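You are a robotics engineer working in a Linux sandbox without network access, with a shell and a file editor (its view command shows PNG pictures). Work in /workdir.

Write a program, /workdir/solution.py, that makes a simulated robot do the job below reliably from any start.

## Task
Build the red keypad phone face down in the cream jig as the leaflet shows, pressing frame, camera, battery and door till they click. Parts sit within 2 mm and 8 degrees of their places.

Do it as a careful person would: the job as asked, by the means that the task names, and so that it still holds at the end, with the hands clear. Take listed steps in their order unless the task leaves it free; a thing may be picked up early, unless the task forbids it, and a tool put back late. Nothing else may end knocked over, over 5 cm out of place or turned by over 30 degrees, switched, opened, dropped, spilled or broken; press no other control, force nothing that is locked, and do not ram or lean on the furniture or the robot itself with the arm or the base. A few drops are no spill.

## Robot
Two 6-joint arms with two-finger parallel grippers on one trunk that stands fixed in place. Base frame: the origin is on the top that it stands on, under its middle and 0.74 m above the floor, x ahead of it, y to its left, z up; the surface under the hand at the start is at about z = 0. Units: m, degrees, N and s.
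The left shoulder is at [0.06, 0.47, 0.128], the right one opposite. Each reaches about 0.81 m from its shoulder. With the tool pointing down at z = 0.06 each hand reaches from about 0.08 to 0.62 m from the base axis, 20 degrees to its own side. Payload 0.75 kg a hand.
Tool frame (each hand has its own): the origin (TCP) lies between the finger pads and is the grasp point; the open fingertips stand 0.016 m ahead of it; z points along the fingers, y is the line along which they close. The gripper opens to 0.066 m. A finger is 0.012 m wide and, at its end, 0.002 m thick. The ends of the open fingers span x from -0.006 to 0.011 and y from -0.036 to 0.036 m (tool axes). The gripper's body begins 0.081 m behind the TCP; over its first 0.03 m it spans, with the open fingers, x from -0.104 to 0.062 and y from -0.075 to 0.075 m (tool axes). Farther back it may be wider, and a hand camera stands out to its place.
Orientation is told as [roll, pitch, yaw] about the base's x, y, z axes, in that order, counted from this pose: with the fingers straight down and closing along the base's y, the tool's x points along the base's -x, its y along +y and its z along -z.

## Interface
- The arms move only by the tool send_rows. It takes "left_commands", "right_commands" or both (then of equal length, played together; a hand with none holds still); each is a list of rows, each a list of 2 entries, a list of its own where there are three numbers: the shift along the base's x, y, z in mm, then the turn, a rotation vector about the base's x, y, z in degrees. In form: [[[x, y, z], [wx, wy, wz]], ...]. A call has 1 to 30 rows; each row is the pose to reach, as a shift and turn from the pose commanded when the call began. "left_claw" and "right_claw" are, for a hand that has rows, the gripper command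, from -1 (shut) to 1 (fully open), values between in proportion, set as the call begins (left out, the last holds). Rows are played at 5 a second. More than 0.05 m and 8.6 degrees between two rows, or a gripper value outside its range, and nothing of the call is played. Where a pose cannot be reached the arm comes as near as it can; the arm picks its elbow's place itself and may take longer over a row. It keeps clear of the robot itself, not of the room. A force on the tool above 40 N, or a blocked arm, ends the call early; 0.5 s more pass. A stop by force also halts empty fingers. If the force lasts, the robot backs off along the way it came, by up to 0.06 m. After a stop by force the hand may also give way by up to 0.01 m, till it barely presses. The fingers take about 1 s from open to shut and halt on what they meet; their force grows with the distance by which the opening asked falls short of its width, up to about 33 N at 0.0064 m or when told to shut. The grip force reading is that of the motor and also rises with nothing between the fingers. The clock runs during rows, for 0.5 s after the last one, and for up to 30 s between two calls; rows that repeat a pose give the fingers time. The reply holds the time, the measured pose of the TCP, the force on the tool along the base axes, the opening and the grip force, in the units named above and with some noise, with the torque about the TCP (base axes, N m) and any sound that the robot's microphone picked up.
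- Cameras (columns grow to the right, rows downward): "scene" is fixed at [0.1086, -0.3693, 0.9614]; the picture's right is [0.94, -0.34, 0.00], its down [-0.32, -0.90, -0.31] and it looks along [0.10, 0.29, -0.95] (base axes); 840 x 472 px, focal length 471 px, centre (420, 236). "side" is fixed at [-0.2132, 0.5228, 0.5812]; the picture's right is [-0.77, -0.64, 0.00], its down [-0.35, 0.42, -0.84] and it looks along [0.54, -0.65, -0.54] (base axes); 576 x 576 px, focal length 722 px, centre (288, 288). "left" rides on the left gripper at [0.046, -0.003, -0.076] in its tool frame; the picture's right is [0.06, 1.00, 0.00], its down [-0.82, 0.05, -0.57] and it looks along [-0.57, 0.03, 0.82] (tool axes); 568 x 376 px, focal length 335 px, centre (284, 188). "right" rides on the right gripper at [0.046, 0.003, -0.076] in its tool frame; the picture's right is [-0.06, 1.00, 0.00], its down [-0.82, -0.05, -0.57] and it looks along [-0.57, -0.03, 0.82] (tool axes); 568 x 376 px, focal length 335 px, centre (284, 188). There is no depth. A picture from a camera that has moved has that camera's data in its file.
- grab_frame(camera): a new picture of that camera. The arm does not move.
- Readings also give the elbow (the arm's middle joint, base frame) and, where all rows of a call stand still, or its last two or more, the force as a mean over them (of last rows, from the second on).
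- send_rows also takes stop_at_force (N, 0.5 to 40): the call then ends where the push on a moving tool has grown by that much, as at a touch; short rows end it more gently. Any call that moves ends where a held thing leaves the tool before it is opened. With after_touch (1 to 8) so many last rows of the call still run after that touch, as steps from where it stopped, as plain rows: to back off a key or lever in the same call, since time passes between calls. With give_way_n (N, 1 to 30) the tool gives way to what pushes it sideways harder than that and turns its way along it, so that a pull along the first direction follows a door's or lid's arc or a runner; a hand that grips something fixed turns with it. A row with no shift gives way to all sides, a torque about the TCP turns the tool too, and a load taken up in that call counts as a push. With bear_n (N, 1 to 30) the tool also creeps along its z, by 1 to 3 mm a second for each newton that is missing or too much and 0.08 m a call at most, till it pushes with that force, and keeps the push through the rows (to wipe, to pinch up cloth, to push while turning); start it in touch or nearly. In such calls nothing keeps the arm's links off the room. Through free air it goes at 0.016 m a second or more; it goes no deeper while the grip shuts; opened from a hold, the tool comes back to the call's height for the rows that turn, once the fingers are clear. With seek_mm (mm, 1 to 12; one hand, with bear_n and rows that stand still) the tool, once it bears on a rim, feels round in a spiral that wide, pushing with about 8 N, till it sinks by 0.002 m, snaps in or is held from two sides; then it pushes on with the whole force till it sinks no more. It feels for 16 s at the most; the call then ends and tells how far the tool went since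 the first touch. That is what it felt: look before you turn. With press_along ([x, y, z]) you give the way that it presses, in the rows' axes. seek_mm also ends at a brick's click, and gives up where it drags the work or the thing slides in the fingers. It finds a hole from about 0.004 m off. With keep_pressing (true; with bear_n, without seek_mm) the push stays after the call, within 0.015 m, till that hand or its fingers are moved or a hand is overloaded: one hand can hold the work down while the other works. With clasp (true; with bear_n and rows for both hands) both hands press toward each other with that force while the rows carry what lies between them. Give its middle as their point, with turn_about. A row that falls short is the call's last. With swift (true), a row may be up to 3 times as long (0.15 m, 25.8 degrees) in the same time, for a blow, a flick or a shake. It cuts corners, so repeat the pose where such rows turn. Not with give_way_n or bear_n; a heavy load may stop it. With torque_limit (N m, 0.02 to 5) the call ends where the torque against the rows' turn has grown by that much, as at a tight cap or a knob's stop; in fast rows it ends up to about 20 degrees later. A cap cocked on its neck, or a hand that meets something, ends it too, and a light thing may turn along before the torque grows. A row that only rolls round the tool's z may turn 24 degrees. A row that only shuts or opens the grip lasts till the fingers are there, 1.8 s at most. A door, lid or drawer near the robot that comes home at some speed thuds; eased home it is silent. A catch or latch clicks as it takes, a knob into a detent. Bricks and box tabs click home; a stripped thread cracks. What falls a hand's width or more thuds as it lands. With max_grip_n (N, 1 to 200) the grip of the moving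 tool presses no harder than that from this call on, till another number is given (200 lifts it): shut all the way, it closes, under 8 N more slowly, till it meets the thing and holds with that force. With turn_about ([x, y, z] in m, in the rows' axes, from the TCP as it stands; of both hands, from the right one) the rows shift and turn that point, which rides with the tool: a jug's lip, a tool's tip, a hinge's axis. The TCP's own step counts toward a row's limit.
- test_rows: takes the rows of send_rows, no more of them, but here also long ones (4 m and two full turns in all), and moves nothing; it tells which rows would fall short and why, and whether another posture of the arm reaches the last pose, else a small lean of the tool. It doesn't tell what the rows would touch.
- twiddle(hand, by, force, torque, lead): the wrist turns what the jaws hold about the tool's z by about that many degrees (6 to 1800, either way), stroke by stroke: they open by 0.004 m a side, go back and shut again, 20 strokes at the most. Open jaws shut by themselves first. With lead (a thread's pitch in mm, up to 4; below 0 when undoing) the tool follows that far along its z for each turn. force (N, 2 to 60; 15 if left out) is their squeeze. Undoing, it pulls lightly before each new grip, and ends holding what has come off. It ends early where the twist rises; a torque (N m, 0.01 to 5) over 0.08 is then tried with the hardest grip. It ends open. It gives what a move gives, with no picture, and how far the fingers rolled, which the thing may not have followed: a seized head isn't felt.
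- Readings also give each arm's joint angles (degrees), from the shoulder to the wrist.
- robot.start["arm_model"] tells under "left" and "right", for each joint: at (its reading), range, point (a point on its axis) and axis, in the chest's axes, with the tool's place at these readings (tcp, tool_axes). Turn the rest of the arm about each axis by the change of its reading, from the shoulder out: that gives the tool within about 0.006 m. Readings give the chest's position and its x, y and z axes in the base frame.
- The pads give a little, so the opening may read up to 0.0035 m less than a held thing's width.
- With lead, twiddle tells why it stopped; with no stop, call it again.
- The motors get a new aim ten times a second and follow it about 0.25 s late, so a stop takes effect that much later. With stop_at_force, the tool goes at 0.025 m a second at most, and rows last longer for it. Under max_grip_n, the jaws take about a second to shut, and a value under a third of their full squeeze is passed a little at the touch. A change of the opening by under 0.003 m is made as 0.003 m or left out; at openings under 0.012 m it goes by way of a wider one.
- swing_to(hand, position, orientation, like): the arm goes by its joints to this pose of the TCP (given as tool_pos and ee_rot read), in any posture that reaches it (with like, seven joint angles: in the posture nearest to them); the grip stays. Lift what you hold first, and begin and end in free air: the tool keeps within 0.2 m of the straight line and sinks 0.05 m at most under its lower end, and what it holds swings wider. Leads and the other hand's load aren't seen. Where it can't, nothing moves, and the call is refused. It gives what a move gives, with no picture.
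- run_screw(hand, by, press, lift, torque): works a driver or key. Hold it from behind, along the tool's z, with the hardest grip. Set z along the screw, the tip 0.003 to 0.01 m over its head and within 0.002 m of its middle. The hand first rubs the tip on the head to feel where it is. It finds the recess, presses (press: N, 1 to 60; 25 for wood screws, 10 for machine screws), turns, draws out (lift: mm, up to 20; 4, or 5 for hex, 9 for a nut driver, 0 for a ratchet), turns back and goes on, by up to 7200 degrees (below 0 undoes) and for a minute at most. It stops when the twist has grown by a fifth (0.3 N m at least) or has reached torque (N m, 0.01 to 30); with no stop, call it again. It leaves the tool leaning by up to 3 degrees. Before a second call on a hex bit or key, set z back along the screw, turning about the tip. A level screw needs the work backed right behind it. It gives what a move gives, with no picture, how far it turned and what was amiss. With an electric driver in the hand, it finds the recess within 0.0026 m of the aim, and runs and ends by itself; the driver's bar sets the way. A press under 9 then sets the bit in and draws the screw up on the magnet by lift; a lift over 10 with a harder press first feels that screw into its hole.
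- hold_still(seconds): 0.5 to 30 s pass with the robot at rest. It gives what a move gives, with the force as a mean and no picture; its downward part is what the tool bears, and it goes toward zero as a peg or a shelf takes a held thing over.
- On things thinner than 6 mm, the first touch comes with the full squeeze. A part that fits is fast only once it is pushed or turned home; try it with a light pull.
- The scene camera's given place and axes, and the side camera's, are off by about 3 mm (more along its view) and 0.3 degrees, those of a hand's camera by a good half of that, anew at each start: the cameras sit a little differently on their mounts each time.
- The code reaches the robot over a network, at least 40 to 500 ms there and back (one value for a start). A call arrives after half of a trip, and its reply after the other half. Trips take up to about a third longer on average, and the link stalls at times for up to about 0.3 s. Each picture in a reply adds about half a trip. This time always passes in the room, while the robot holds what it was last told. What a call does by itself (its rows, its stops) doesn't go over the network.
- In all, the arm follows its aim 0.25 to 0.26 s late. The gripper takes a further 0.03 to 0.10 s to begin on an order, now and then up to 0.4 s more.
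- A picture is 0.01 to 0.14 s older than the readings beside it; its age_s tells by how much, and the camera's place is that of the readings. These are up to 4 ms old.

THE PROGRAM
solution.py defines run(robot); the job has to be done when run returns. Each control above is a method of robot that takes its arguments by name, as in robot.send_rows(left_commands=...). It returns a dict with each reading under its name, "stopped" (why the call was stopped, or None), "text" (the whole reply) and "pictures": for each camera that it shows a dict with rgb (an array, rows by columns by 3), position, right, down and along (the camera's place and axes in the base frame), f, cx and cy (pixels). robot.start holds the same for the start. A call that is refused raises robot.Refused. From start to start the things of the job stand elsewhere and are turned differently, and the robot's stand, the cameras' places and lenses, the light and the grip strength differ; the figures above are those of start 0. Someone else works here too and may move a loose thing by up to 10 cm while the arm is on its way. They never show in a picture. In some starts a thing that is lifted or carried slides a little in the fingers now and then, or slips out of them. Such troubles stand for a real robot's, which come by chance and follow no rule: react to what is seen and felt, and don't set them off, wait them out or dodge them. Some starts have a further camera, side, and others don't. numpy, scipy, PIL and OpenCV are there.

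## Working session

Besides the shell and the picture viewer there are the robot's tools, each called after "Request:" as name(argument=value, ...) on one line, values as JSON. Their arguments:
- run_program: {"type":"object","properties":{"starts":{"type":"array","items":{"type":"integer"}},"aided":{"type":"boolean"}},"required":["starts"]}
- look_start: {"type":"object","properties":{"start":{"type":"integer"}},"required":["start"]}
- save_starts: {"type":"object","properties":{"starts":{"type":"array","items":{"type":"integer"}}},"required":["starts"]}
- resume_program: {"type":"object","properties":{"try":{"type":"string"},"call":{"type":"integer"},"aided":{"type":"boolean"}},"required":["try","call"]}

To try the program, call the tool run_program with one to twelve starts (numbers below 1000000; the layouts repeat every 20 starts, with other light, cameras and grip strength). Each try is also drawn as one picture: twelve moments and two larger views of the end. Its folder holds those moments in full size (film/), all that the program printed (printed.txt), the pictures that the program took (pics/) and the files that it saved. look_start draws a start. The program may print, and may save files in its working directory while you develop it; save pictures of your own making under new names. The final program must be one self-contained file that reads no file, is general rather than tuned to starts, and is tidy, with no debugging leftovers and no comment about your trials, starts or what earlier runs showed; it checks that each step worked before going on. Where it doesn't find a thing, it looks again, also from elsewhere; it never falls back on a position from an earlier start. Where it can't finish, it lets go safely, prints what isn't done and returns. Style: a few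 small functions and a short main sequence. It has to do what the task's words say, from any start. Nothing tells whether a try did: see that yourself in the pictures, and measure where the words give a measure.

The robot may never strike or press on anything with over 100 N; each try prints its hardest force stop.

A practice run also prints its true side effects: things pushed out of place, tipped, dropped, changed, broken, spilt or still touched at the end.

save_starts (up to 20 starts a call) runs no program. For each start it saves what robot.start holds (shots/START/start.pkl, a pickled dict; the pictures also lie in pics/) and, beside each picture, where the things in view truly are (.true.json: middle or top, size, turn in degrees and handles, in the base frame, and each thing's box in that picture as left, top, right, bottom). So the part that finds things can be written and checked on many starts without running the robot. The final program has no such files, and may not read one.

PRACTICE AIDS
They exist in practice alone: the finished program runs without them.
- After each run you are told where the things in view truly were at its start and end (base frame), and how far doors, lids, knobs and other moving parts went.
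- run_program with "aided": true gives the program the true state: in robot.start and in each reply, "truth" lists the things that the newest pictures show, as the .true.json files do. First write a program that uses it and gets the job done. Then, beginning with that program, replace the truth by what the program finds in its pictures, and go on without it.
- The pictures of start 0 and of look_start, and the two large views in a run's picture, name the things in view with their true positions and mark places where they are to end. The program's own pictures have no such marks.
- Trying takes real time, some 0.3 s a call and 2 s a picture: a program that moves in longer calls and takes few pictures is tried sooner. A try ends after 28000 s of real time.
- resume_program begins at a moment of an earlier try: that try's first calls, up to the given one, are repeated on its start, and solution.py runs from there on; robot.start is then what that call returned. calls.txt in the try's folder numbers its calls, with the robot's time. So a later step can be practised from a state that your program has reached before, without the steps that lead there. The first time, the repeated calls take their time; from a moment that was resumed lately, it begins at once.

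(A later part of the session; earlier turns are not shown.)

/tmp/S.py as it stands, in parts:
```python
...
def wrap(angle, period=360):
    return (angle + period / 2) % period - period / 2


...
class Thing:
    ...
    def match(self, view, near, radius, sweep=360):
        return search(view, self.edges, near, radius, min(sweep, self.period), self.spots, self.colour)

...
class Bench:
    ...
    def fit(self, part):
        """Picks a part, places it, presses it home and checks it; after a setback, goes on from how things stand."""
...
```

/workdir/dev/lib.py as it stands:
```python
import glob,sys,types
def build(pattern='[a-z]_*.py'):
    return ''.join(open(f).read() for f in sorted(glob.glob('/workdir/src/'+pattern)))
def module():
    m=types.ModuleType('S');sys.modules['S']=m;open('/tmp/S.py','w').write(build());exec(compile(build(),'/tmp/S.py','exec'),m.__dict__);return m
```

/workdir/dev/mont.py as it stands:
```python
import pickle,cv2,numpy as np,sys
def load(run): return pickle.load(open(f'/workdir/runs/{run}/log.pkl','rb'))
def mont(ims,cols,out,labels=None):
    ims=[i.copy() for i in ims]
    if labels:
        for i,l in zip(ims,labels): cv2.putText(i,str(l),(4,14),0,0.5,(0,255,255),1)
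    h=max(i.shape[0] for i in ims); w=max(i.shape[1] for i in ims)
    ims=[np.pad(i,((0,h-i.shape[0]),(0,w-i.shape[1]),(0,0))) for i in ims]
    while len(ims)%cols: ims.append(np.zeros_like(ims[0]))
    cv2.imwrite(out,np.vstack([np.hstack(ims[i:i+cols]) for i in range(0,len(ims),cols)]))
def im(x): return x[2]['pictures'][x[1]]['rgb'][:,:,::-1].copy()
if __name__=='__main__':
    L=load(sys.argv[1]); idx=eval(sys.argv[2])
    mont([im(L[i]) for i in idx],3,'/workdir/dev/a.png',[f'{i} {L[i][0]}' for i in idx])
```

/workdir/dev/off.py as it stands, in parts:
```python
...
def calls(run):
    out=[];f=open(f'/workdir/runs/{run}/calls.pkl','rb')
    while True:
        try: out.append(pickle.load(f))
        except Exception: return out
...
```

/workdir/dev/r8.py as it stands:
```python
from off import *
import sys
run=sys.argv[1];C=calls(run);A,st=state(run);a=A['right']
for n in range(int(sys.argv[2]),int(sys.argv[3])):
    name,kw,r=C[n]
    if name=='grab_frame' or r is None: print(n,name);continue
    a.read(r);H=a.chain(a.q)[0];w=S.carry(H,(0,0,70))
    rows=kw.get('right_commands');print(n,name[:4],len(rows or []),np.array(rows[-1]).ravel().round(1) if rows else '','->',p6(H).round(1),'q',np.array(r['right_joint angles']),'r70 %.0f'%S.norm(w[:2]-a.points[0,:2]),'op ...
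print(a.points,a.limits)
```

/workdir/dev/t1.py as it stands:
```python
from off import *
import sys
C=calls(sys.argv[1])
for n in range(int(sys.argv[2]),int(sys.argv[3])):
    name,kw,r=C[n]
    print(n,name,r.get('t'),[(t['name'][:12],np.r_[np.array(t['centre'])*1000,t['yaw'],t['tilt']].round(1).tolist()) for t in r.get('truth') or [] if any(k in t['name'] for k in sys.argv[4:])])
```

```bash
cd /workdir/dev; cat > t2.py <<'EOF'
# changes of fitted parts after their FIT
from off import *
import sys,re
NM={'display':'display module','keymat':'rubber keymat','circuit board':'keypad circuit board','camera':'camera module','SIM card':'sim card','battery':'keypad battery'}
for run in sys.argv[1:]:
    C=calls(run);fit={}
    for l in open(f'/workdir/runs/{run}/printed.txt'):
        m=re.match(r'FIT #(\d+) t\d+ (.*)',l)
        if m: fit[NM.get(m.group(2),m.group(2))]=int(m.group(1))
    last={}
    for n,(name,kw,r) in enumerate(C):
        for t in (r or {}).get('truth') or []:
            k=t['name']
            if k in fit:
                cur=np.r_[np.array(t['centre'])*1000,t['yaw'],t['tilt']]
                if k in last and n>fit[k] and (np.abs(cur-last[k][1])[:3].max()>1.5 or np.abs(cur-last[k][1])[3:].max()>2.5):
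                    nxt=[p for p,m in fit.items() if m>=n]
                    print(run,k,last[k][0],last[k][1],'->',n,cur,'t',r.get('t'),'during',nxt[:1],'+%d'%(n-max(m for m in fit.values() if m<n)))
                last[k]=n,cur
EOF
python t2.py $(ls ../runs | grep -E "^04[3]|^039") | cut -c1-200; python t1.py 043_start19 478 486 speaker "keypad battery";  python r8.py 043_start19 476 486 | head -11
```

```text
039_start12 earpiece 471 [ 209. -140.   15.  -90.    0.] -> 472 [ 211. -140.   15.  -90.    1.] t 781.5 during [] +29
039_start12 vibration motor 471 [221. -50.  23. -90.   0.] -> 472 [222. -47.  24. -54.  18.] t 781.5 during [] +29
039_start12 sim card 471 [209. -91.  22. -90.   0.] -> 472 [211. -91.  21. -90.   1.] t 781.5 during [] +29
039_start12 vibration motor 526 [222. -46.  24. -55.  16.] -> 527 [221. -50.  23. -57.   0.] t 912.3 during [] +84
039_start12 front housing 618 [210. -89.  16. -89.   1.] -> 619 [ 194.  -84.   18. -105.    5.] t 1113.4 during [] +176
039_start12 rubber keymat 618 [210. -68.  15. -89.   1.] -> 619 [ 200.  -62.   17. -105.    5.] t 1113.4 during [] +176
039_start12 display module 618 [ 210. -111.   15.  -89.    1.] -> 619 [ 189. -105.   18. -105.    5.] t 1113.4 during [] +176
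039_start12 earpiece 618 [ 211. -139.   15.  -89.    1.] -> 619 [ 182. -131.   18. -105.    5.] t 1113.4 during [] +176
039_start12 keypad circuit board 618 [210. -89.  18. -90.   1.] -> 619 [ 194.  -84.   21. -105.    5.] t 1113.4 during [] +176
039_start12 loudspeaker 618 [200. -49.  24. -90.   2.] -> 619 [ 440. -129.    2.   77.  180.] t 1113.4 during [] +176
039_start12 vibration motor 618 [221. -48.  23. -56.   2.] -> 619 [ 300.  -71.    2. -163.  180.] t 1113.4 during [] +176
039_start12 sim card 618 [210. -90.  22. -89.   2.] -> 619 [296. -96.   0. -71. 180.] t 1113.4 during [] +176
039_start12 middle frame 618 [210. -89.  20. -89.   2.] -> 619 [ 195.  -84.   23. -105.    5.] t 1113.4 during [] +176
039_start12 camera module 618 [ 211. -131.   24.  -89.    2.] -> 619 [ 184. -125.   27. -104.    5.] t 1113.4 during [] +176
039_start16 display module 337 [259. -63.  15. -90.   0.] -> 338 [260. -61.  15. -90.   0.] t 617.8 during ['camera module'] +15
039_start16 front housing 534 [260. -40.  16. -90.   0.] -> 535 [260. -40.  18. -90.   2.] t 978.6 during ['battery door'] +22
039_start16 rubber keymat 534 [259. -18.  15. -90.   0.] -> 535 [259. -19.  18. -90.   2.] t 978.6 during ['battery door'] +22
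039_start16 microphone 534 [259.   9.  15. -90.   0.] -> 535 [259.   8.  19. -90.   2.] t 978.6 during ['battery door'] +22
039_start16 keypad circuit board 534 [259. -40.  18. -90.   0.] -> 535 [259. -41.  20. -90.   2.] t 978.6 during ['battery door'] +22
039_start16 loudspeaker 534 [250.   1.  24. -90.   0.] -> 535 [250.   0.  28. -90.   2.] t 978.6 during ['battery door'] +22
039_start16 vibration motor 534 [271.   0.  23. -88.   0.] -> 535 [271.   0.  27. -88.   2.] t 978.6 during ['battery door'] +22
039_start16 sim card 534 [259. -40.  22. -90.   0.] -> 535 [259. -41.  24. -90.   2.] t 978.6 during ['battery door'] +22
039_start16 middle frame 534 [260. -40.  20. -90.   0.] -> 535 [259. -41.  22. -90.   2.] t 978.6 during ['battery door'] +22
039_start16 keypad battery 534 [260. -40.  25. -90.   0.] -> 535 [259. -41.  27. -90.   2.] t 978.6 during ['battery door'] +22
039_start16 front housing 535 [260. -40.  18. -90.   2.] -> 536 [260. -40.  16. -90.   0.] t 980.1 during ['battery door'] +23
039_start16 rubber keymat 535 [259. -19.  18. -90.   2.] -> 536 [259. -18.  15. -90.   0.] t 980.1 during ['battery door'] +23
039_start16 microphone 535 [259.   8.  19. -90.   2.] -> 536 [259.   8.  15. -90.   0.] t 980.1 during ['battery door'] +23
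039_start16 keypad circuit board 535 [259. -41.  20. -90.   2.] -> 536 [259. -41.  18. -90.   0.] t 980.1 during ['battery door'] +23
039_start16 loudspeaker 535 [250.   0.  28. -90.   2.] -> 536 [250.   0.  24. -91.   0.] t 980.1 during ['battery door'] +23
039_start16 vibration motor 535 [271.   0.  27. -88.   2.] -> 536 [271.   1.  23. -87.   0.] t 980.1 during ['battery door'] +23
039_start16 sim card 535 [259. -41.  24. -90.   2.] -> 536 [259. -41.  22. -90.   0.] t 980.1 during ['battery door'] +23
039_start16 middle frame 535 [259. -41.  22. -90.   2.] -> 536 [260. -40.  20. -90.   0.] t 980.1 during ['battery door'] +23
039_start16 keypad battery 535 [259. -41.  27. -90.   2.] -> 536 [260. -40.  25. -90.   0.] t 980.1 during ['battery door'] +23
039_start16 sim card 542 [259. -41.  22. -90.   0.] -> 543 [259. -39.  22. -90.   0.] t 989.7 during ['battery door'] +30
039_start18 vibration motor 473 [272. -49.  23. -89.   0.] -> 474 [272. -49.  23. -84.   0.] t 788.6 during ['keypad battery'] +14
039_start8 display module 365 [ 259. -113.   15.  -90.    0.] -> 366 [ 259. -111.   15.  -90.    0.] t 555.8 during ['middle frame'] +46
039_start8 keypad circuit board 365 [259. -91.  18. -90.   0.] -> 366 [259. -89.  18. -90.   0.] t 555.8 during ['middle frame'] +46
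039_start9 microphone 324 [260.  58.  15. -90.   0.] -> 325 [260.  60.  15. -88.   0.] t 552.7 during ['camera module'] +15
039_start9 earpiece 328 [260. -40.  15. -90.   0.] -> 329 [261. -38.  15. -90.   0.] t 557.7 during ['camera module'] +19
039_start9 loudspeaker 460 [250.  50.  24. -89.   0.] -> 461 [251.  51.  24. -94.   0.] t 775.5 during ['keypad battery'] +12
039_start9 vibration motor 460 [272.  50.  23. -89.   0.] -> 461 [272.  52.  23. -93.   0.] t 775.5 during ['keypad battery'] +12
039_start9 sim card 460 [259.   9.  22. -90.   0.] -> 461 [261.  11.  22. -90.   0.] t 775.5 during ['keypad battery'] +12
039_start9 rubber keymat 496 [259.  32.  15. -90.   0.] -> 497 [261.  32.  15. -90.   0.] t 838.1 during ['battery door'] +20
043_start10 loudspeaker 474 [251.  51.  24. -89.   0.] -> 475 [251.  51.  24. -77.   0.] t 888.5 during ['keypad battery'] +15
043_start10 vibration motor 474 [272.  51.  23. -76.   0.] -> 475 [272.  51.  23. -61.   0.] t 888.5 during ['keypad battery'] +15
043_start11 rubber keymat 198 [259. -17.  15. -90.   0.] -> 199 [260. -17.  16. -90.   4.] t 386.1 during ['microphone'] +31
043_start11 rubber keymat 199 [260. -17.  16. -90.   4.] -> 200 [259. -17.  15. -90.   0.] t 388.1 during ['microphone'] +32
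043_start11 rubber keymat 440 [259. -18.  15. -90.   0.] -> 441 [261. -18.  15. -90.   0.] t 809.3 during ['keypad battery'] +12
043_start11 earpiece 440 [259. -90.  15. -90.   0.] -> 441 [261. -89.  15. -90.   0.] t 809.3 during ['keypad battery'] +12
043_start11 loudspeaker 440 [250.   0.  24. -90.   0.] -> 441 [256.   6.  26. -89.   0.] t 809.3 during ['keypad battery'] +12
043_start11 vibration motor 440 [272.   1.  23. -90.   0.] -> 441 [273.   1.  23. -86.   0.] t 809.3 during ['keypad battery'] +12
043_start11 sim card 440 [259. -41.  22. -90.   0.] -> 441 [261. -40.  22. -90.   0.] t 809.3 during ['keypad battery'] +12
043_start11 loudspeaker 473 [255.   6.  26. -89.   0.] -> 474 [255.   6.  26. -89.   4.] t 867.4 during ['battery door'] +17
043_start11 loudspeaker 474 [255.   6.  26. -89.   4.] -> 475 [255.   4.  26. -88.   2.] t 869.0 during ['battery door'] +18
043_start11 loudspeaker 475 [255.   4.  26. -88.   2.] -> 476 [255.   5.  28. -88.  19.] t 870.5 during ['battery door'] +19
043_start11 loudspeaker 477 [255.   5.  28. -88.  17.] -> 478 [255.   5.  27. -88.  14.] t 873.6 during ['battery door'] +21
043_start11 loudspeaker 478 [255.   5.  27. -88.  14.] -> 479 [255.   4.  27. -89.   8.] t 875.2 during ['battery door'] +22
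043_start11 loudspeaker 480 [255.   4.  27. -89.   8.] -> 481 [256.   5.  26. -89.   0.] t 877.1 during ['battery door'] +24
043_start13 rubber keymat 191 [259.  32.  15. -90.   0.] -> 192 [259.  32.  16. -90.   3.] t 344.7 during ['microphone'] +36
043_start13 rubber keymat 192 [259.  32.  16. -90.   3.] -> 193 [259.  32.  15. -90.   0.] t 346.5 during ['microphone'] +37
043_start13 display module 353 [259. -13.  15. -90.   0.] -> 354 [259. -11.  15. -90.   0.] t 597.5 during ['camera module'] +16
043_start13 rubber keymat 507 [259.  32.  15. -90.   0.] -> 508 [261.  32.  15. -91.   0.] t 835.9 during ['keypad battery'] +14
043_start13 keypad circuit board 508 [260.   9.  18. -91.   0.] -> 509 [259.  11.  18. -90.   0.] t 837.3 during ['keypad battery'] +15
043_start13 loudspeaker 508 [252.  51.  24. -88.   0.] -> 509 [250.  51.  24. -90.   0.] t 837.3 during ['keypad battery'] +15
043_start13 vibration motor 508 [273.  50.  23. -90.   0.] -> 509 [271.  51.  23. -91.   0.] t 837.3 during ['keypad battery'] +15
043_start13 sim card 508 [261.   9.  22. -91.   0.] -> 509 [260.  11.  22. -90.   0.] t 837.3 during ['keypad battery'] +15
043_start13 loudspeaker 558 [250.  52.  24. -90.   0.] -> 559 [252.  50.  26. -84.   8.] t 915.9 during ['battery door'] +33
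043_start13 vibration motor 558 [272.  51.  23. -91.   0.] -> 559 [275.  51.  25. -85.  16.] t 915.9 during ['battery door'] +33
043_start13 rubber keymat 560 [260.  32.  17. -89.   1.] -> 561 [260.  32.  15. -89.   0.] t 918.9 during ['battery door'] +35
043_start13 keypad circuit board 560 [260.  10.  20. -90.   1.] -> 561 [260.  10.  18. -90.   0.] t 918.9 during ['battery door'] +35
043_start13 loudspeaker 560 [252.  50.  27. -84.   8.] -> 561 [252.  50.  25. -83.   7.] t 918.9 during ['battery door'] +35
043_start13 vibration motor 560 [274.  50.  26. -85.  16.] -> 561 [274.  50.  24. -85.  15.] t 918.9 during ['battery door'] +35
043_start13 loudspeaker 659 [252.  50.  24. -83.   7.] -> 660 [251.  50.  23. -81.   0.] t 1072.5 during ['battery door'] +134
043_start13 front housing 706 [260.  10.  16. -90.   0.] -> 707 [260.  10.  30. -90.   0.] t 1148.7 during ['battery door'] +181
043_start13 rubber keymat 706 [260.  32.  15. -89.   0.] -> 707 [260.  32.  29. -89.   0.] t 1148.7 during ['battery door'] +181
043_start13 display module 706 [260. -12.  15. -90.   0.] -> 707 [260. -12.  29. -90.   0.] t 1148.7 during ['battery door'] +181
043_start13 earpiece 706 [260. -40.  15. -91.   0.] -> 707 [260. -40.  29. -90.   0.] t 1148.7 during ['battery door'] +181
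043_start13 keypad circuit board 706 [260.  10.  18. -90.   0.] -> 707 [260.  10.  32. -90.   0.] t 1148.7 during ['battery door'] +181
043_start13 loudspeaker 706 [251.  50.  24. -81.   0.] -> 707 [251.  50.  38. -81.   0.] t 1148.7 during ['battery door'] +181
043_start13 sim card 706 [260.  10.  22. -90.   0.] -> 707 [260.  10.  36. -90.   0.] t 1148.7 during ['battery door'] +181
043_start13 middle frame 706 [260.  10.  20. -90.   0.] -> 707 [260.  10.  34. -90.   0.] t 1148.7 during ['battery door'] +181
043_start13 camera module 706 [260. -32.  24. -90.   0.] -> 707 [260. -32.  38. -90.   0.] t 1148.7 during ['battery door'] +181
043_start13 keypad battery 706 [260.  10.  25. -90.   0.] -> 707 [260.  10.  39. -90.   0.] t 1148.7 during ['battery door'] +181
043_start13 front housing 707 [260.  10.  30. -90.   0.] -> 708 [259.  15.  31. -90.   0.] t 1149.8 during ['battery door'] +182
043_start13 rubber keymat 707 [260.  32.  29. -89.   0.] -> 708 [259.  37.  30. -89.   0.] t 1149.8 during ['battery door'] +182
043_start13 display module 707 [260. -12.  29. -90.   0.] -> 708 [260.  -7.  30. -90.   0.] t 1149.8 during ['battery door'] +182
043_start13 earpiece 707 [260. -40.  29. -90.   0.] -> 708 [259. -34.  30. -91.   0.] t 1149.8 during ['battery door'] +182
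043_start13 keypad circuit board 707 [260.  10.  32. -90.   0.] -> 708 [259.  15.  33. -90.   0.] t 1149.8 during ['battery door'] +182
043_start13 loudspeaker 707 [251.  50.  38. -81.   0.] -> 708 [250.  56.  39. -81.   0.] t 1149.8 during ['battery door'] +182
043_start13 sim card 707 [260.  10.  36. -90.   0.] -> 708 [259.  15.  37. -90.   0.] t 1149.8 during ['battery door'] +182
043_start13 middle frame 707 [260.  10.  34. -90.   0.] -> 708 [259.  15.  35. -90.   0.] t 1149.8 during ['battery door'] +182
043_start13 camera module 707 [260. -32.  38. -90.   0.] -> 708 [259. -27.  40. -90.   0.] t 1149.8 during ['battery door'] +182
043_start13 keypad battery 707 [260.  10.  39. -90.   0.] -> 708 [259.  15.  40. -90.   0.] t 1149.8 during ['battery door'] +182
043_start13 front housing 709 [259.  15.  31. -90.   0.] -> 710 [261.  13.  23. -90.   2.] t 1151.6 during ['battery door'] +184
043_start13 rubber keymat 709 [259.  37.  30. -89.   0.] -> 710 [261.  35.  22. -89.   2.] t 1151.6 during ['battery door'] +184
043_start13 display module 709 [260.  -7.  30. -90.   0.] -> 710 [262.  -8.  23. -90.   2.] t 1151.6 during ['battery door'] +184
043_start13 earpiece 709 [259. -34.  30. -91.   0.] -> 710 [261. -36.  24. -90.   2.] t 1151.6 during ['battery door'] +184
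043_start13 keypad circuit board 709 [259.  15.  33. -90.   0.] -> 710 [261.  14.  26. -90.   2.] t 1151.6 during ['battery door'] +184
043_start13 loudspeaker 709 [250.  56.  39. -81.   0.] -> 710 [252.  54.  30. -81.   2.] t 1151.6 during ['battery door'] +184
043_start13 sim card 709 [259.  15.  37. -90.   0.] -> 710 [261.  14.  29. -90.   2.] t 1151.6 during ['battery door'] +184
043_start13 middle frame 709 [259.  15.  35. -90.   0.] -> 710 [261.  14.  27. -90.   2.] t 1151.6 during ['battery door'] +184
043_start13 camera module 709 [259. -27.  40. -90.   0.] -> 710 [261. -28.  33. -90.   2.] t 1151.6 during ['battery door'] +184
043_start13 keypad battery 709 [259.  15.  40. -90.   0.] -> 710 [261.  14.  33. -90.   2.] t 1151.6 during ['battery door'] +184
043_start13 front housing 710 [261.  13.  23. -90.   2.] -> 711 [258.  13.  23. -90.   2.] t 1153.1 during ['battery door'] +185
043_start13 rubber keymat 710 [261.  35.  22. -89.   2.] -> 711 [258.  35.  22. -89.   2.] t 1153.1 during ['battery door'] +185
043_start13 display module 710 [262.  -8.  23. -90.   2.] -> 711 [258.  -8.  23. -90.   2.] t 1153.1 during ['battery door'] +185
043_start13 earpiece 710 [261. -36.  24. -90.   2.] -> 711 [258. -36.  24. -90.   2.] t 1153.1 during ['battery door'] +185
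043_start13 keypad circuit board 710 [261.  14.  26. -90.   2.] -> 711 [258.  13.  26. -90.   2.] t 1153.1 during ['battery door'] +185
043_start13 loudspeaker 710 [252.  54.  30. -81.   2.] -> 711 [249.  54.  30. -81.   2.] t 1153.1 during ['battery door'] +185
043_start13 sim card 710 [261.  14.  29. -90.   2.] -> 711 [258.  13.  29. -90.   2.] t 1153.1 during ['battery door'] +185
043_start13 middle frame 710 [261.  14.  27. -90.   2.] -> 711 [258.  13.  27. -90.   2.] t 1153.1 during ['battery door'] +185
043_start13 camera module 710 [261. -28.  33. -90.   2.] -> 711 [258. -29.  33. -90.   2.] t 1153.1 during ['battery door'] +185
043_start13 keypad battery 710 [261.  14.  33. -90.   2.] -> 711 [258.  13.  33. -90.   2.] t 1153.1 during ['battery door'] +185
043_start13 front housing 712 [258.  13.  23. -90.   2.] -> 713 [260.  11.  19. -90.   3.] t 1155.9 during ['battery door'] +187
043_start13 rubber keymat 712 [258.  35.  22. -89.   2.] -> 713 [260.  33.  17. -89.   3.] t 1155.9 during ['battery door'] +187
043_start13 display module 712 [259.  -8.  23. -90.   2.] -> 713 [261. -11.  19. -90.   3.] t 1155.9 during ['battery door'] +187
043_start13 earpiece 712 [258. -36.  24. -91.   2.] -> 713 [260. -38.  20. -91.   3.] t 1155.9 during ['battery door'] +187
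043_start13 keypad circuit board 712 [259.  14.  26. -90.   2.] -> 713 [260.  11.  21. -90.   3.] t 1155.9 during ['battery door'] +187
043_start13 loudspeaker 712 [249.  54.  30. -81.   2.] -> 713 [251.  52.  25. -81.   3.] t 1155.9 during ['battery door'] +187
< truncated lines 120-152 >
...7. -90.   2.] -> 719 [260.  12.  30. -90.   4.] t 1164.6 during ['battery door'] +193
043_start13 front housing 722 [260.  11.  20. -90.   4.] -> 723 [260.  11.  18. -90.   2.] t 1170.3 during ['battery door'] +197
043_start13 display module 722 [260. -11.  21. -90.   4.] -> 723 [261. -11.  18. -90.   2.] t 1170.3 during ['battery door'] +197
043_start13 earpiece 722 [259. -38.  23. -91.   4.] -> 723 [260. -38.  19. -91.   2.] t 1170.3 during ['battery door'] +197
043_start13 keypad circuit board 722 [260.  11.  23. -90.   4.] -> 723 [260.  11.  20. -90.   2.] t 1170.3 during ['battery door'] +197
043_start13 sim card 722 [259.  11.  26. -90.   4.] -> 723 [260.  11.  24. -90.   2.] t 1170.3 during ['battery door'] +197
043_start13 middle frame 722 [259.  11.  24. -90.   4.] -> 723 [260.  11.  22. -90.   2.] t 1170.3 during ['battery door'] +197
043_start13 camera module 722 [259. -30.  32. -90.   4.] -> 723 [260. -31.  28. -90.   2.] t 1170.3 during ['battery door'] +197
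043_start13 keypad battery 722 [259.  12.  30. -90.   4.] -> 723 [260.  11.  27. -90.   2.] t 1170.3 during ['battery door'] +197
043_start13 front housing 723 [260.  11.  18. -90.   2.] -> 724 [260.  11.  20. -90.   4.] t 1171.7 during ['battery door'] +198
043_start13 display module 723 [261. -11.  18. -90.   2.] -> 724 [260. -11.  20. -90.   4.] t 1171.7 during ['battery door'] +198
043_start13 earpiece 723 [260. -38.  19. -91.   2.] -> 724 [260. -38.  22. -91.   4.] t 1171.7 during ['battery door'] +198
043_start13 keypad circuit board 723 [260.  11.  20. -90.   2.] -> 724 [260.  11.  22. -90.   4.] t 1171.7 during ['battery door'] +198
043_start13 sim card 723 [260.  11.  24. -90.   2.] -> 724 [260.  11.  26. -90.   4.] t 1171.7 during ['battery door'] +198
043_start13 middle frame 723 [260.  11.  22. -90.   2.] -> 724 [260.  11.  24. -90.   4.] t 1171.7 during ['battery door'] +198
043_start13 camera module 723 [260. -31.  28. -90.   2.] -> 724 [260. -31.  31. -90.   4.] t 1171.7 during ['battery door'] +198
043_start13 keypad battery 723 [260.  11.  27. -90.   2.] -> 724 [260.  11.  29. -90.   4.] t 1171.7 during ['battery door'] +198
043_start13 front housing 726 [260.  11.  20. -90.   4.] -> 727 [260.  11.  18. -90.   2.] t 1174.8 during ['battery door'] +201
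043_start13 display module 726 [260. -11.  21. -90.   4.] -> 727 [261. -11.  18. -90.   2.] t 1174.8 during ['battery door'] +201
043_start13 earpiece 726 [260. -38.  23. -91.   4.] -> 727 [260. -38.  19. -91.   2.] t 1174.8 during ['battery door'] +201
043_start13 keypad circuit board 726 [260.  11.  23. -90.   4.] -> 727 [260.  11.  21. -90.   2.] t 1174.8 during ['battery door'] +201
043_start13 sim card 726 [260.  11.  26. -90.   4.] -> 727 [260.  11.  24. -90.   2.] t 1174.8 during ['battery door'] +201
043_start13 middle frame 726 [260.  11.  25. -90.   4.] -> 727 [260.  11.  22. -90.   2.] t 1174.8 during ['battery door'] +201
043_start13 camera module 726 [260. -30.  32. -90.   4.] -> 727 [260. -31.  28. -90.   2.] t 1174.8 during ['battery door'] +201
043_start13 keypad battery 726 [260.  12.  30. -90.   4.] -> 727 [260.  11.  28. -90.   2.] t 1174.8 during ['battery door'] +201
043_start13 earpiece 727 [260. -38.  19. -91.   2.] -> 728 [260. -38.  21. -91.   3.] t 1176.3 during ['battery door'] +202
043_start13 camera module 727 [260. -31.  28. -90.   2.] -> 728 [260. -31.  30. -90.   3.] t 1176.3 during ['battery door'] +202
043_start13 display module 731 [260. -11.  20. -90.   3.] -> 732 [261. -11.  18. -90.   2.] t 1182.0 during ['battery door'] +206
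043_start13 earpiece 731 [260. -38.  21. -91.   3.] -> 732 [260. -38.  19. -91.   2.] t 1182.0 during ['battery door'] +206
043_start13 middle frame 731 [260.  11.  24. -90.   3.] -> 732 [260.  11.  22. -90.   2.] t 1182.0 during ['battery door'] +206
043_start13 camera module 731 [260. -31.  30. -90.   3.] -> 732 [260. -31.  28. -90.   2.] t 1182.0 during ['battery door'] +206
043_start13 keypad battery 731 [260.  11.  29. -90.   3.] -> 732 [260.  11.  27. -90.   2.] t 1182.0 during ['battery door'] +206
043_start13 front housing 738 [260.  11.  19. -90.   3.] -> 739 [260.  10.  16. -90.   0.] t 1191.0 during ['battery door'] +213
043_start13 rubber keymat 738 [260.  33.  17. -90.   3.] -> 739 [260.  33.  15. -89.   0.] t 1191.0 during ['battery door'] +213
043_start13 display module 738 [260. -11.  19. -91.   3.] -> 739 [260. -11.  15. -90.   0.] t 1191.0 during ['battery door'] +213
043_start13 earpiece 738 [260. -38.  20. -91.   3.] -> 739 [260. -38.  15. -90.   0.] t 1191.0 during ['battery door'] +213
043_start13 keypad circuit board 738 [260.  11.  21. -90.   3.] -> 739 [260.  10.  18. -90.   0.] t 1191.0 during ['battery door'] +213
043_start13 loudspeaker 738 [251.  52.  24. -82.   3.] -> 739 [251.  51.  24. -81.   0.] t 1191.0 during ['battery door'] +213
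043_start13 sim card 738 [260.  11.  25. -91.   3.] -> 739 [260.  11.  22. -91.   0.] t 1191.0 during ['battery door'] +213
043_start13 middle frame 738 [260.  11.  23. -90.   3.] -> 739 [260.  10.  20. -90.   0.] t 1191.0 during ['battery door'] +213
043_start13 camera module 738 [259. -31.  29. -91.   3.] -> 739 [260. -32.  24. -90.   0.] t 1191.0 during ['battery door'] +213
043_start13 keypad battery 738 [260.  11.  28. -90.   3.] -> 739 [260.  10.  25. -90.   0.] t 1191.0 during ['battery door'] +213
043_start14 loudspeaker 630 [250.  50.  24. -88.   0.] -> 631 [251.  57.  25. -93.  10.] t 1526.0 during ['keypad battery'] +15
043_start14 vibration motor 630 [271.  50.  23. -88.   0.] -> 631 [272.  50.  23. -75.   0.] t 1526.0 during ['keypad battery'] +15
043_start14 loudspeaker 678 [251.  56.  25. -93.  10.] -> 679 [251.  54.  25. -93.   8.] t 1606.0 during ['battery door'] +30
043_start14 rubber keymat 679 [259.  32.  15. -89.   0.] -> 680 [261.  32.  15. -90.   0.] t 1607.5 during ['battery door'] +31
043_start14 loudspeaker 679 [251.  54.  25. -93.   8.] -> 680 [251.  51.  24. -89.   0.] t 1607.5 during ['battery door'] +31
043_start14 vibration motor 679 [272.  50.  23. -75.   0.] -> 680 [276.  51.  24. -89.  17.] t 1607.5 during ['battery door'] +31
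043_start15 display module 480 [259. -13.  15. -90.   0.] -> 481 [261. -12.  15. -90.   0.] t 808.9 during ['keypad battery'] +13
043_start15 earpiece 480 [259. -40.  15. -90.   0.] -> 481 [261. -39.  15. -90.   0.] t 808.9 during ['keypad battery'] +13
043_start15 loudspeaker 480 [250.  51.  24. -91.   0.] -> 481 [252.  51.  24. -92.   0.] t 808.9 during ['keypad battery'] +13
043_start17 display module 313 [260. -13.  15. -90.   0.] -> 314 [261. -11.  15. -90.   0.] t 591.7 during ['middle frame'] +17
043_start17 keypad circuit board 318 [261.  10.  18. -90.   0.] -> 319 [259.  11.  18. -90.   0.] t 598.9 during ['middle frame'] +22
043_start17 keypad circuit board 320 [259.  10.  18. -90.   0.] -> 321 [259.   9.  20. -89.   2.] t 602.2 during ['middle frame'] +24
043_start17 keypad circuit board 321 [259.   9.  20. -89.   2.] -> 322 [260.  11.  18. -90.   0.] t 603.8 during ['middle frame'] +25
043_start17 rubber keymat 522 [259.  32.  15. -90.   0.] -> 523 [261.  33.  15. -90.   0.] t 957.7 during ['keypad battery'] +12
043_start17 loudspeaker 522 [251.  50.  24. -90.   0.] -> 523 [251.  51.  24. -87.   0.] t 957.7 during ['keypad battery'] +12
043_start17 loudspeaker 568 [251.  50.  24. -87.   0.] -> 569 [251.  52.  24. -88.   0.] t 1045.2 during ['battery door'] +27
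043_start17 vibration motor 568 [272.  51.  23. -90.   0.] -> 569 [271.  52.  23. -87.   0.] t 1045.2 during ['battery door'] +27
043_start17 sim card 568 [260.   9.  22. -90.   0.] -> 569 [260.  11.  22. -90.   0.] t 1045.2 during ['battery door'] +27
043_start19 display module 481 [259. -13.  15. -90.   0.] -> 482 [260. -11.  15. -90.   0.] t 818.1 during ['keypad battery'] +15
043_start19 earpiece 481 [259. -40.  15. -90.   0.] -> 482 [260. -38.  15. -89.   0.] t 818.1 during ['keypad battery'] +15
043_start19 keypad circuit board 481 [259.   9.  18. -90.   0.] -> 482 [260.  11.  18. -90.   0.] t 818.1 during ['keypad battery'] +15
043_start19 loudspeaker 481 [250.  50.  24. -89.   0.] -> 482 [252.  57.  25. -95.  10.] t 818.1 during ['keypad battery'] +15
043_start19 vibration motor 481 [271.  50.  23. -89.   0.] -> 482 [272.  52.  23. -79.   0.] t 818.1 during ['keypad battery'] +15
043_start19 loudspeaker 551 [251.  55.  25. -95.   9.] -> 552 [251.  53.  25. -96.   8.] t 927.5 during ['battery door'] +39
043_start21 loudspeaker 477 [250.  51.  24. -89.   0.] -> 478 [251.  56.  25. -87.  10.] t 770.9 during ['keypad battery'] +15
043_start21 vibration motor 477 [271.  51.  23. -90.   0.] -> 478 [272.  49.  24. -72.  14.] t 770.9 during ['keypad battery'] +15
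043_start21 loudspeaker 516 [251.  56.  25. -87.  10.] -> 517 [251.  57.  26. -86.   1.] t 832.0 during ['battery door'] +24
043_start21 loudspeaker 519 [251.  57.  26. -86.   5.] -> 520 [251.  57.  26. -86.   1.] t 836.1 during ['battery door'] +27
043_start21 loudspeaker 524 [251.  58.  26. -86.   2.] -> 525 [251.  57.  27. -86.  10.] t 842.9 during ['battery door'] +32
043_start21 loudspeaker 525 [251.  57.  27. -86.  10.] -> 526 [251.  58.  26. -86.   1.] t 844.3 during ['battery door'] +33
043_start21 loudspeaker 530 [251.  58.  26. -86.   3.] -> 531 [251.  57.  26. -86.   0.] t 849.9 during ['battery door'] +38
043_start21 loudspeaker 531 [251.  57.  26. -86.   0.] -> 532 [250.  59.  27. -85.  17.] t 851.2 during ['battery door'] +39
043_start21 loudspeaker 534 [251.  58.  27. -85.  19.] -> 535 [251.  57.  27. -86.  15.] t 854.3 during ['battery door'] +42
043_start21 loudspeaker 535 [251.  57.  27. -86.  15.] -> 536 [249.  58.  28. -85.  20.] t 855.9 during ['battery door'] +43
043_start21 loudspeaker 536 [249.  58.  28. -85.  20.] -> 537 [249.  58.  27. -85.  12.] t 857.2 during ['battery door'] +44
043_start21 loudspeaker 537 [249.  58.  27. -85.  12.] -> 538 [250.  58.  26. -86.   8.] t 858.6 during ['battery door'] +45
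043_start21 loudspeaker 538 [250.  58.  26. -86.   8.] -> 539 [250.  58.  26. -86.   4.] t 860.0 during ['battery door'] +46
043_start21 loudspeaker 547 [250.  58.  26. -86.   1.] -> 548 [250.  58.  26. -86.   5.] t 870.6 during ['battery door'] +55
043_start21 loudspeaker 555 [250.  58.  26. -86.   5.] -> 556 [250.  57.  26. -85.   1.] t 882.3 during ['battery door'] +63
043_start21 sim card 555 [259.   9.  22. -90.   0.] -> 556 [259.  11.  22. -90.   0.] t 882.3 during ['battery door'] +63
043_start21 loudspeaker 557 [250.  57.  26. -85.   1.] -> 558 [250.  57.  26. -85.   8.] t 885.4 during ['battery door'] +65
043_start21 loudspeaker 565 [250.  57.  27. -84.  11.] -> 566 [249.  57.  26. -84.   4.] t 899.5 during ['battery door'] +73
043_start21 loudspeaker 586 [250.  57.  27. -84.  10.] -> 587 [250.  57.  26. -84.   4.] t 931.0 during ['battery door'] +94
043_start21 loudspeaker 604 [250.  57.  27. -84.  10.] -> 605 [250.  57.  26. -84.   3.] t 960.2 during ['battery door'] +112
043_start21 loudspeaker 613 [249.  57.  26. -84.   6.] -> 614 [249.  57.  26. -84.   9.] t 972.8 during ['battery door'] +121
043_start21 loudspeaker 619 [249.  57.  27. -84.  12.] -> 620 [249.  57.  27. -84.  15.] t 982.6 during ['battery door'] +127
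043_start21 loudspeaker 622 [249.  57.  27. -84.  15.] -> 623 [249.  57.  26. -85.   4.] t 987.9 during ['battery door'] +130
043_start21 loudspeaker 631 [249.  57.  26. -85.   6.] -> 632 [249.  57.  26. -84.  12.] t 1002.1 during ['battery door'] +139
043_start21 loudspeaker 637 [249.  57.  27. -84.  15.] -> 638 [249.  57.  27. -84.  12.] t 1012.7 during ['battery door'] +145
043_start21 loudspeaker 638 [249.  57.  27. -84.  12.] -> 639 [249.  57.  26. -85.   2.] t 1014.5 during ['battery door'] +146
043_start21 loudspeaker 645 [249.  57.  26. -85.   2.] -> 646 [249.  57.  26. -85.   7.] t 1025.0 during ['battery door'] +153
043_start21 loudspeaker 646 [249.  57.  26. -85.   7.] -> 647 [249.  57.  26. -85.   4.] t 1026.4 during ['battery door'] +154
043_start21 loudspeaker 663 [249.  57.  27. -84.  12.] -> 664 [249.  57.  26. -85.   1.] t 1050.3 during ['battery door'] +171
043_start21 loudspeaker 677 [250.  56.  26. -85.   0.] -> 678 [250.  55.  25. -84.   9.] t 1071.6 during ['battery door'] +185
043_start21 loudspeaker 694 [250.  56.  25. -83.   9.] -> 695 [252.  55.  25. -83.   9.] t 1092.5 during ['battery door'] +202
043_start21 loudspeaker 697 [251.  55.  25. -83.   9.] -> 698 [251.  51.  24. -74.   0.] t 1096.7 during ['battery door'] +205
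043_start21 vibration motor 697 [272.  50.  24. -72.  13.] -> 698 [272.  50.  24. -75.  13.] t 1096.7 during ['battery door'] +205
478 grab_frame None [('loudspeaker', [250.0, 50.0, 24.0, -89.0, 0.0]), ('keypad batte', [256.0, 8.0, 37.0, -90.0, 0.0])]
479 send_rows 813.8 [('loudspeaker', [250.0, 50.0, 24.0, -89.0, 0.0]), ('keypad batte', [257.0, 9.0, 33.0, -90.0, 0.0])]
480 send_rows 815.2 [('loudspeaker', [250.0, 50.0, 24.0, -89.0, 0.0]), ('keypad batte', [260.0, 11.0, 35.0, -90.0, 1.0])]
481 send_rows 816.6 [('loudspeaker', [250.0, 50.0, 24.0, -89.0, 0.0]), ('keypad batte', [259.0, 9.0, 32.0, -90.0, 0.0])]
482 send_rows 818.1 [('loudspeaker', [252.0, 57.0, 25.0, -95.0, 10.0]), ('keypad batte', [260.0, 10.0, 28.0, -90.0, 0.0])]
483 send_rows 819.5 [('loudspeaker', [252.0, 57.0, 25.0, -95.0, 10.0]), ('keypad batte', [260.0, 9.0, 29.0, -90.0, 0.0])]
484 send_rows 821.0 [('loudspeaker', [252.0, 57.0, 25.0, -95.0, 10.0]), ('keypad batte', [259.0, 9.0, 29.0, -90.0, 0.0])]
485 send_rows 822.4 [('loudspeaker', [252.0, 57.0, 25.0, -95.0, 10.0]), ('keypad batte', [259.0, 9.0, 29.0, -90.0, 0.0])]
476 send 3 [ 2.7  3.3 18.5  0.9 -0.7  0. ] -> [ 291.8 -191.7   30.6    0.    -0.1   92.4] q [ 50.5  10.7   0.  112.7   0.1  56.5 -42. ] r70 362 op 33 
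477 send 10 [-37.6 197.3  -1.1  -1.3   1.4  -2.2] -> [257.9   7.   35.7   0.4   0.3  90. ] q [ 67.5  37.9   0.   66.9   0.3  75.6 -22.6] r70 517 op 33 
478 grab_frame
479 send 6 [ 5.   1.3  4.1  1.2 -0.7  0. ] -> [259.6   8.1  31.9   0.4   0.3  90.5] q [ 67.4  38.4   0.   66.7   0.3  75.3 -23.2] r70 518 op 33 
480 send 4 [ 0. -0. -0.  0.  0.  0.] -> [262.4  10.4  33.6   0.2  -0.3  90.3] q [ 67.2  38.5   0.   66.2   0.3  75.  -23.2] r70 521 op 33 
481 send 4 [ 0.1  0.1 -0.2  0.   0.   0. ] -> [261.5   8.2  30.3   0.4   0.3  90.3] q [ 67.2  38.7   0.   66.6   0.3  75.2 -23.2] r70 519 op 33 
482 send 4 [-0.   0.  -3.1  0.   0.   0. ] -> [262.1   9.2  27.4   0.3  -0.1  90.3] q [ 67.2  38.9   0.   66.9   0.3  74.3 -23.2] r70 520 op 33 
483 send 4 [0.1 0.1 0.3 0.  0.  0. ] -> [261.6   8.5  27.4   0.3   0.1  90.2] q [ 67.2  38.8   0.   66.9   0.3  74.5 -23.1] r70 519 op 33 
484 send 4 [0.1 0.3 0.9 0.  0.  0. ] -> [261.6   8.3  27.6   0.3   0.2  90.2] q [ 67.2  38.8   0.   66.9   0.3  74.6 -23.1] r70 519 op 33 
485 send 4 [ 0.2 -0.1  0.1  0.   0.   0. ] -> [261.4   8.   27.8   0.4   0.2  90.2] q [ 67.2  38.8   0.   66.9   0.3  74.7 -23.1] r70 519 op 33 
[[  60.1 -469.9   80. ]
```

```bash
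cd /workdir/dev; cat > judge.py <<'EOF'
# final truth of all parts relative to the housing
from off import *
import sys
DUE={'display module':(0,-22,-1),'rubber keymat':(0,22,-1),'microphone':(0,49,-1),'earpiece':(0,-49,-1),'keypad circuit board':(0,0,2),'middle frame':(0,0,4),'camera module':(0,-42,8),'vibration motor':(12,41,7),'loudspeaker':(-9,41,7.5),'sim card':(0,0,6),'keypad battery':(0,0,9),'battery door':(0,0,9)}
for run in sys.argv[1:]:
    C=calls(run);last={}
    for n,(name,kw,r) in enumerate(C):
        for t in (r or {}).get('truth') or []: last[t['name']]=n,np.array(t['centre'])*1000,t['yaw'],t['tilt']
    if 'front housing' not in last: continue
    h=last['front housing'];out=[]
    for k,d in DUE.items():
        n,c,yaw,tilt=last[k];e=c-h[1]-d;per={'microphone':90,'camera module':90,'earpiece':180}.get(k,360);dy=S.wrap(yaw-h[2],per)
        if abs(e).max()>1.1 or tilt>4 or abs(dy)>5: out.append('%s@%d %s yaw %.0f tilt %.0f'%(k.split()[-1],len(C)-n,e.round(0),dy,tilt))
    print(run,h[1],h[2],h[3],'; '.join(out))
EOF
python judge.py $(ls ../runs | grep -E "^04[0-3]|^039"); python - <<'EOF'
from off import *
C=calls('043_start11');print([t for t in C[441][2]['truth'] if 'batt' in t['name'] or 'frame' in t['name']]);print(C[441][2]['text'])
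EOF
```

```text
039_start12 [194. -84.  18.] -105.0 5 module@1 [-5.  1.  1.] yaw 0 tilt 5; keymat@1 [6. 0. 0.] yaw 0 tilt 5; microphone@402 [16. -7. -2.] yaw 15 tilt 0; earpiece@1 [-12.   2.   1.] yaw 0 tilt 5; board@1 [0. 0. 1.] yaw 0 tilt 5; frame@1 [1. 0. 1.] yaw 0 tilt 5; module@1 [-10.   1.   1.] yaw 1 tilt 5; motor@1 [ 94. -28. -23.] yaw -58 tilt 180; loudspeaker@1 [255. -86. -24.] yaw -178 tilt 180; card@1 [102. -12. -24.] yaw 34 tilt 180; battery@1 [ 70. -39. -24.] yaw 18 tilt 0; door@1 [184.  -2. -23.] yaw 17 tilt 0
039_start16 [260. -40.  16.] -90.0 0 
039_start18 [260. -90.  16.] -90.0 0 motor@1 [0. 0. 0.] yaw 6 tilt 0
039_start3 [260. -90.  16.] -90.0 0 module@1 [-112. -234.   -5.] yaw -7 tilt 0; motor@1 [ -45. -281.   -5.] yaw -7 tilt 0; loudspeaker@1 [ -18. -227.   -6.] yaw -7 tilt 0; card@1 [ -39. -290.   -6.] yaw -7 tilt 0; battery@1 [  45. -244.   -6.] yaw -7 tilt 0; door@1 [176.  41. -21.] yaw -28 tilt 0
039_start8 [260. -90.  16.] -90.0 0 module@1 [-115. -222.   -5.] yaw -10 tilt 0; motor@1 [ -46. -273.   -5.] yaw -10 tilt 0; loudspeaker@1 [ -16. -219.   -6.] yaw -10 tilt 0; card@1 [ -43. -282.   -6.] yaw -10 tilt 0; battery@1 [  43. -240.   -6.] yaw -10 tilt 0; door@1 [-169.  -18.  -21.] yaw 25 tilt 0
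039_start9 [260.  10.  16.] -90.0 0 
040_start3 [138.  44.  19.] -96.0 9 module@1 [71.  6.  0.] yaw 28 tilt 0; keymat@1 [43. 32.  0.] yaw 29 tilt 0; microphone@1 [  16. -410.    0.] yaw -1 tilt 0; earpiece@1 [  21. -262.    0.] yaw -1 tilt 0; board@1 [131.  50.  -4.] yaw 28 tilt 0; frame@1 [ -35. -167.  -18.] yaw -131 tilt 0; module@1 [  10. -368.   -8.] yaw -1 tilt 0; motor@1 [  77. -415.   -8.] yaw -1 tilt 0; loudspeaker@1 [ 104. -361.   -8.] yaw -1 tilt 0; card@1 [  83. -424.   -9.] yaw -1 tilt 0; battery@1 [ 167. -378.   -9.] yaw -1 tilt 0; door@1 [298. -93. -24.] yaw -22 tilt 0
040_start8 [260. -90.  16.] -90.0 0 keymat@1 [ 56. 166.   3.] yaw -2 tilt 0; board@1 [37. 51. -6.] yaw 2 tilt 29; frame@1 [ 80.  40. -15.] yaw -178 tilt 0; module@1 [-112. -221.   -5.] yaw -11 tilt 0; motor@1 [ -43. -273.   -5.] yaw -10 tilt 0; loudspeaker@1 [ -12. -219.   -6.] yaw -10 tilt 0; card@1 [ -40. -281.   -6.] yaw -10 tilt 0; battery@1 [  47. -241.   -6.] yaw -10 tilt 0; door@1 [-169.  -18.  -21.] yaw 25 tilt 0
041_start3 [260. -90.  16.] -90.0 0 board@1 [45. 98. -8.] yaw 37 tilt 9; frame@1 [-157.  -33.  -15.] yaw -137 tilt 0; module@1 [-112. -235.   -5.] yaw -6 tilt 0; motor@1 [ -45. -282.   -5.] yaw -6 tilt 0; loudspeaker@1 [ -18. -227.   -6.] yaw -6 tilt 0; card@1 [ -39. -291.   -6.] yaw -6 tilt 0; battery@1 [  45. -244.   -6.] yaw -6 tilt 0; door@1 [176.  41. -21.] yaw -28 tilt 0
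041_start8 [260. -90.  16.] -90.0 0 earpiece@1 [  2. -14.  -1.] yaw 73 tilt 0; motor@1 [0. 7. 2.] yaw 25 tilt 22; loudspeaker@1 [ 58.   1. -22.] yaw 10 tilt 180; card@1 [241. -96. -22.] yaw 24 tilt 0
042_start12 [210. -90.  16.] -90.0 0 loudspeaker@1 [ 0. -1.  0.] yaw 17 tilt 0
042_start3 [260. -90.  16.] -90.0 0 motor@1 [   1. -156.  -21.] yaw -171 tilt 180
043_start10 [260.  11.  16.] -90.0 0 motor@1 [ 0. -1.  0.] yaw 29 tilt 0; loudspeaker@1 [ 0. -1.  0.] yaw 13 tilt 0
043_start11 [260. -40.  16.] -90.0 0 loudspeaker@1 [5. 4. 2.] yaw 1 tilt 0
043_start13 [260.  10.  16.] -90.0 0 motor@79 [ 1. -1.  1.] yaw 5 tilt 14; loudspeaker@1 [0. 0. 0.] yaw 9 tilt 0
043_start14 [260.  10.  16.] -90.0 0 motor@1 [3. 0. 1.] yaw 1 tilt 16
043_start15 [260.  10.  16.] -90.0 0 
043_start17 [260.  11.  16.] -90.0 0 microphone@298 [-1. -2.  0.] yaw 0 tilt 0
043_start19 [260.  11.  16.] -90.0 0 motor@1 [0. 0. 0.] yaw 11 tilt 0; loudspeaker@1 [0. 2. 2.] yaw -6 tilt 8
043_start21 [260.  10.  16.] -90.0 0 motor@1 [ 0. -1.  1.] yaw 15 tilt 13; loudspeaker@1 [0. 0. 0.] yaw 15 tilt 0
[{'name': 'middle frame', 'centre': [0.26, -0.04, 0.02], 'size': [0.112, 0.048, 0.009], 'yaw': -90.0, 'tilt': 0, 'foot_top_z': [0.016, 0.025]}, {'name': 'keypad battery', 'centre': [0.26, -0.04, 0.028], 'size': [0.053, 0.034, 0.005], 'yaw': -90.0, 'tilt': 0, 'foot_top_z': [0.025, 0.031]}, {'name': 'battery door', 'centre': [0.352, -0.101, 0.004], 'size': [0.112, 0.048, 0.008], 'yaw': 136.0, 'tilt': 0, 'foot_top_z': [0.0, 0.008]}]
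t: 809.3
left_tool_pos: [0.2434, 0.3903, 0.2071]
left_ee_rot: [-2.6, 2.4, -18.5]
left_wrist_force: [-0.1, 0.2, -0.7]
left_ft_torque: [0.04, -0.02, 0.03]
left_gripper_width: 0.0655
left_grasp_force: 0.1
left_joint angles: [20.8, -28.7, 0.0, 121.3, 2.7, 89.8, 2.2]
left_elbow: [-0.0261, 0.5029, 0.4202]
right_tool_pos: [0.2553, -0.0335, 0.0432]
right_ee_rot: [1.7, -2.6, 83.5]
right_wrist_force: [0.9, 0.9, -1.4]
right_ft_torque: [0.06, -0.09, 0.03]
right_gripper_width: 0.0333
right_grasp_force: 12.4
right_joint angles: [64.9, 28.7, 0.0, 84.8, 2.7, 64.6, -19.8]
right_elbow: [0.143, -0.2919, 0.362]
right joints allow a turn about the tool's z of: [190.0, -150.0]
chest position: [0.0, -0.0001, 0.128]
chest axes: [[1.0, 0.0, 0.0], [0.0, 1.0, 0.0], [0.0, 0.0, 1.0]]
```

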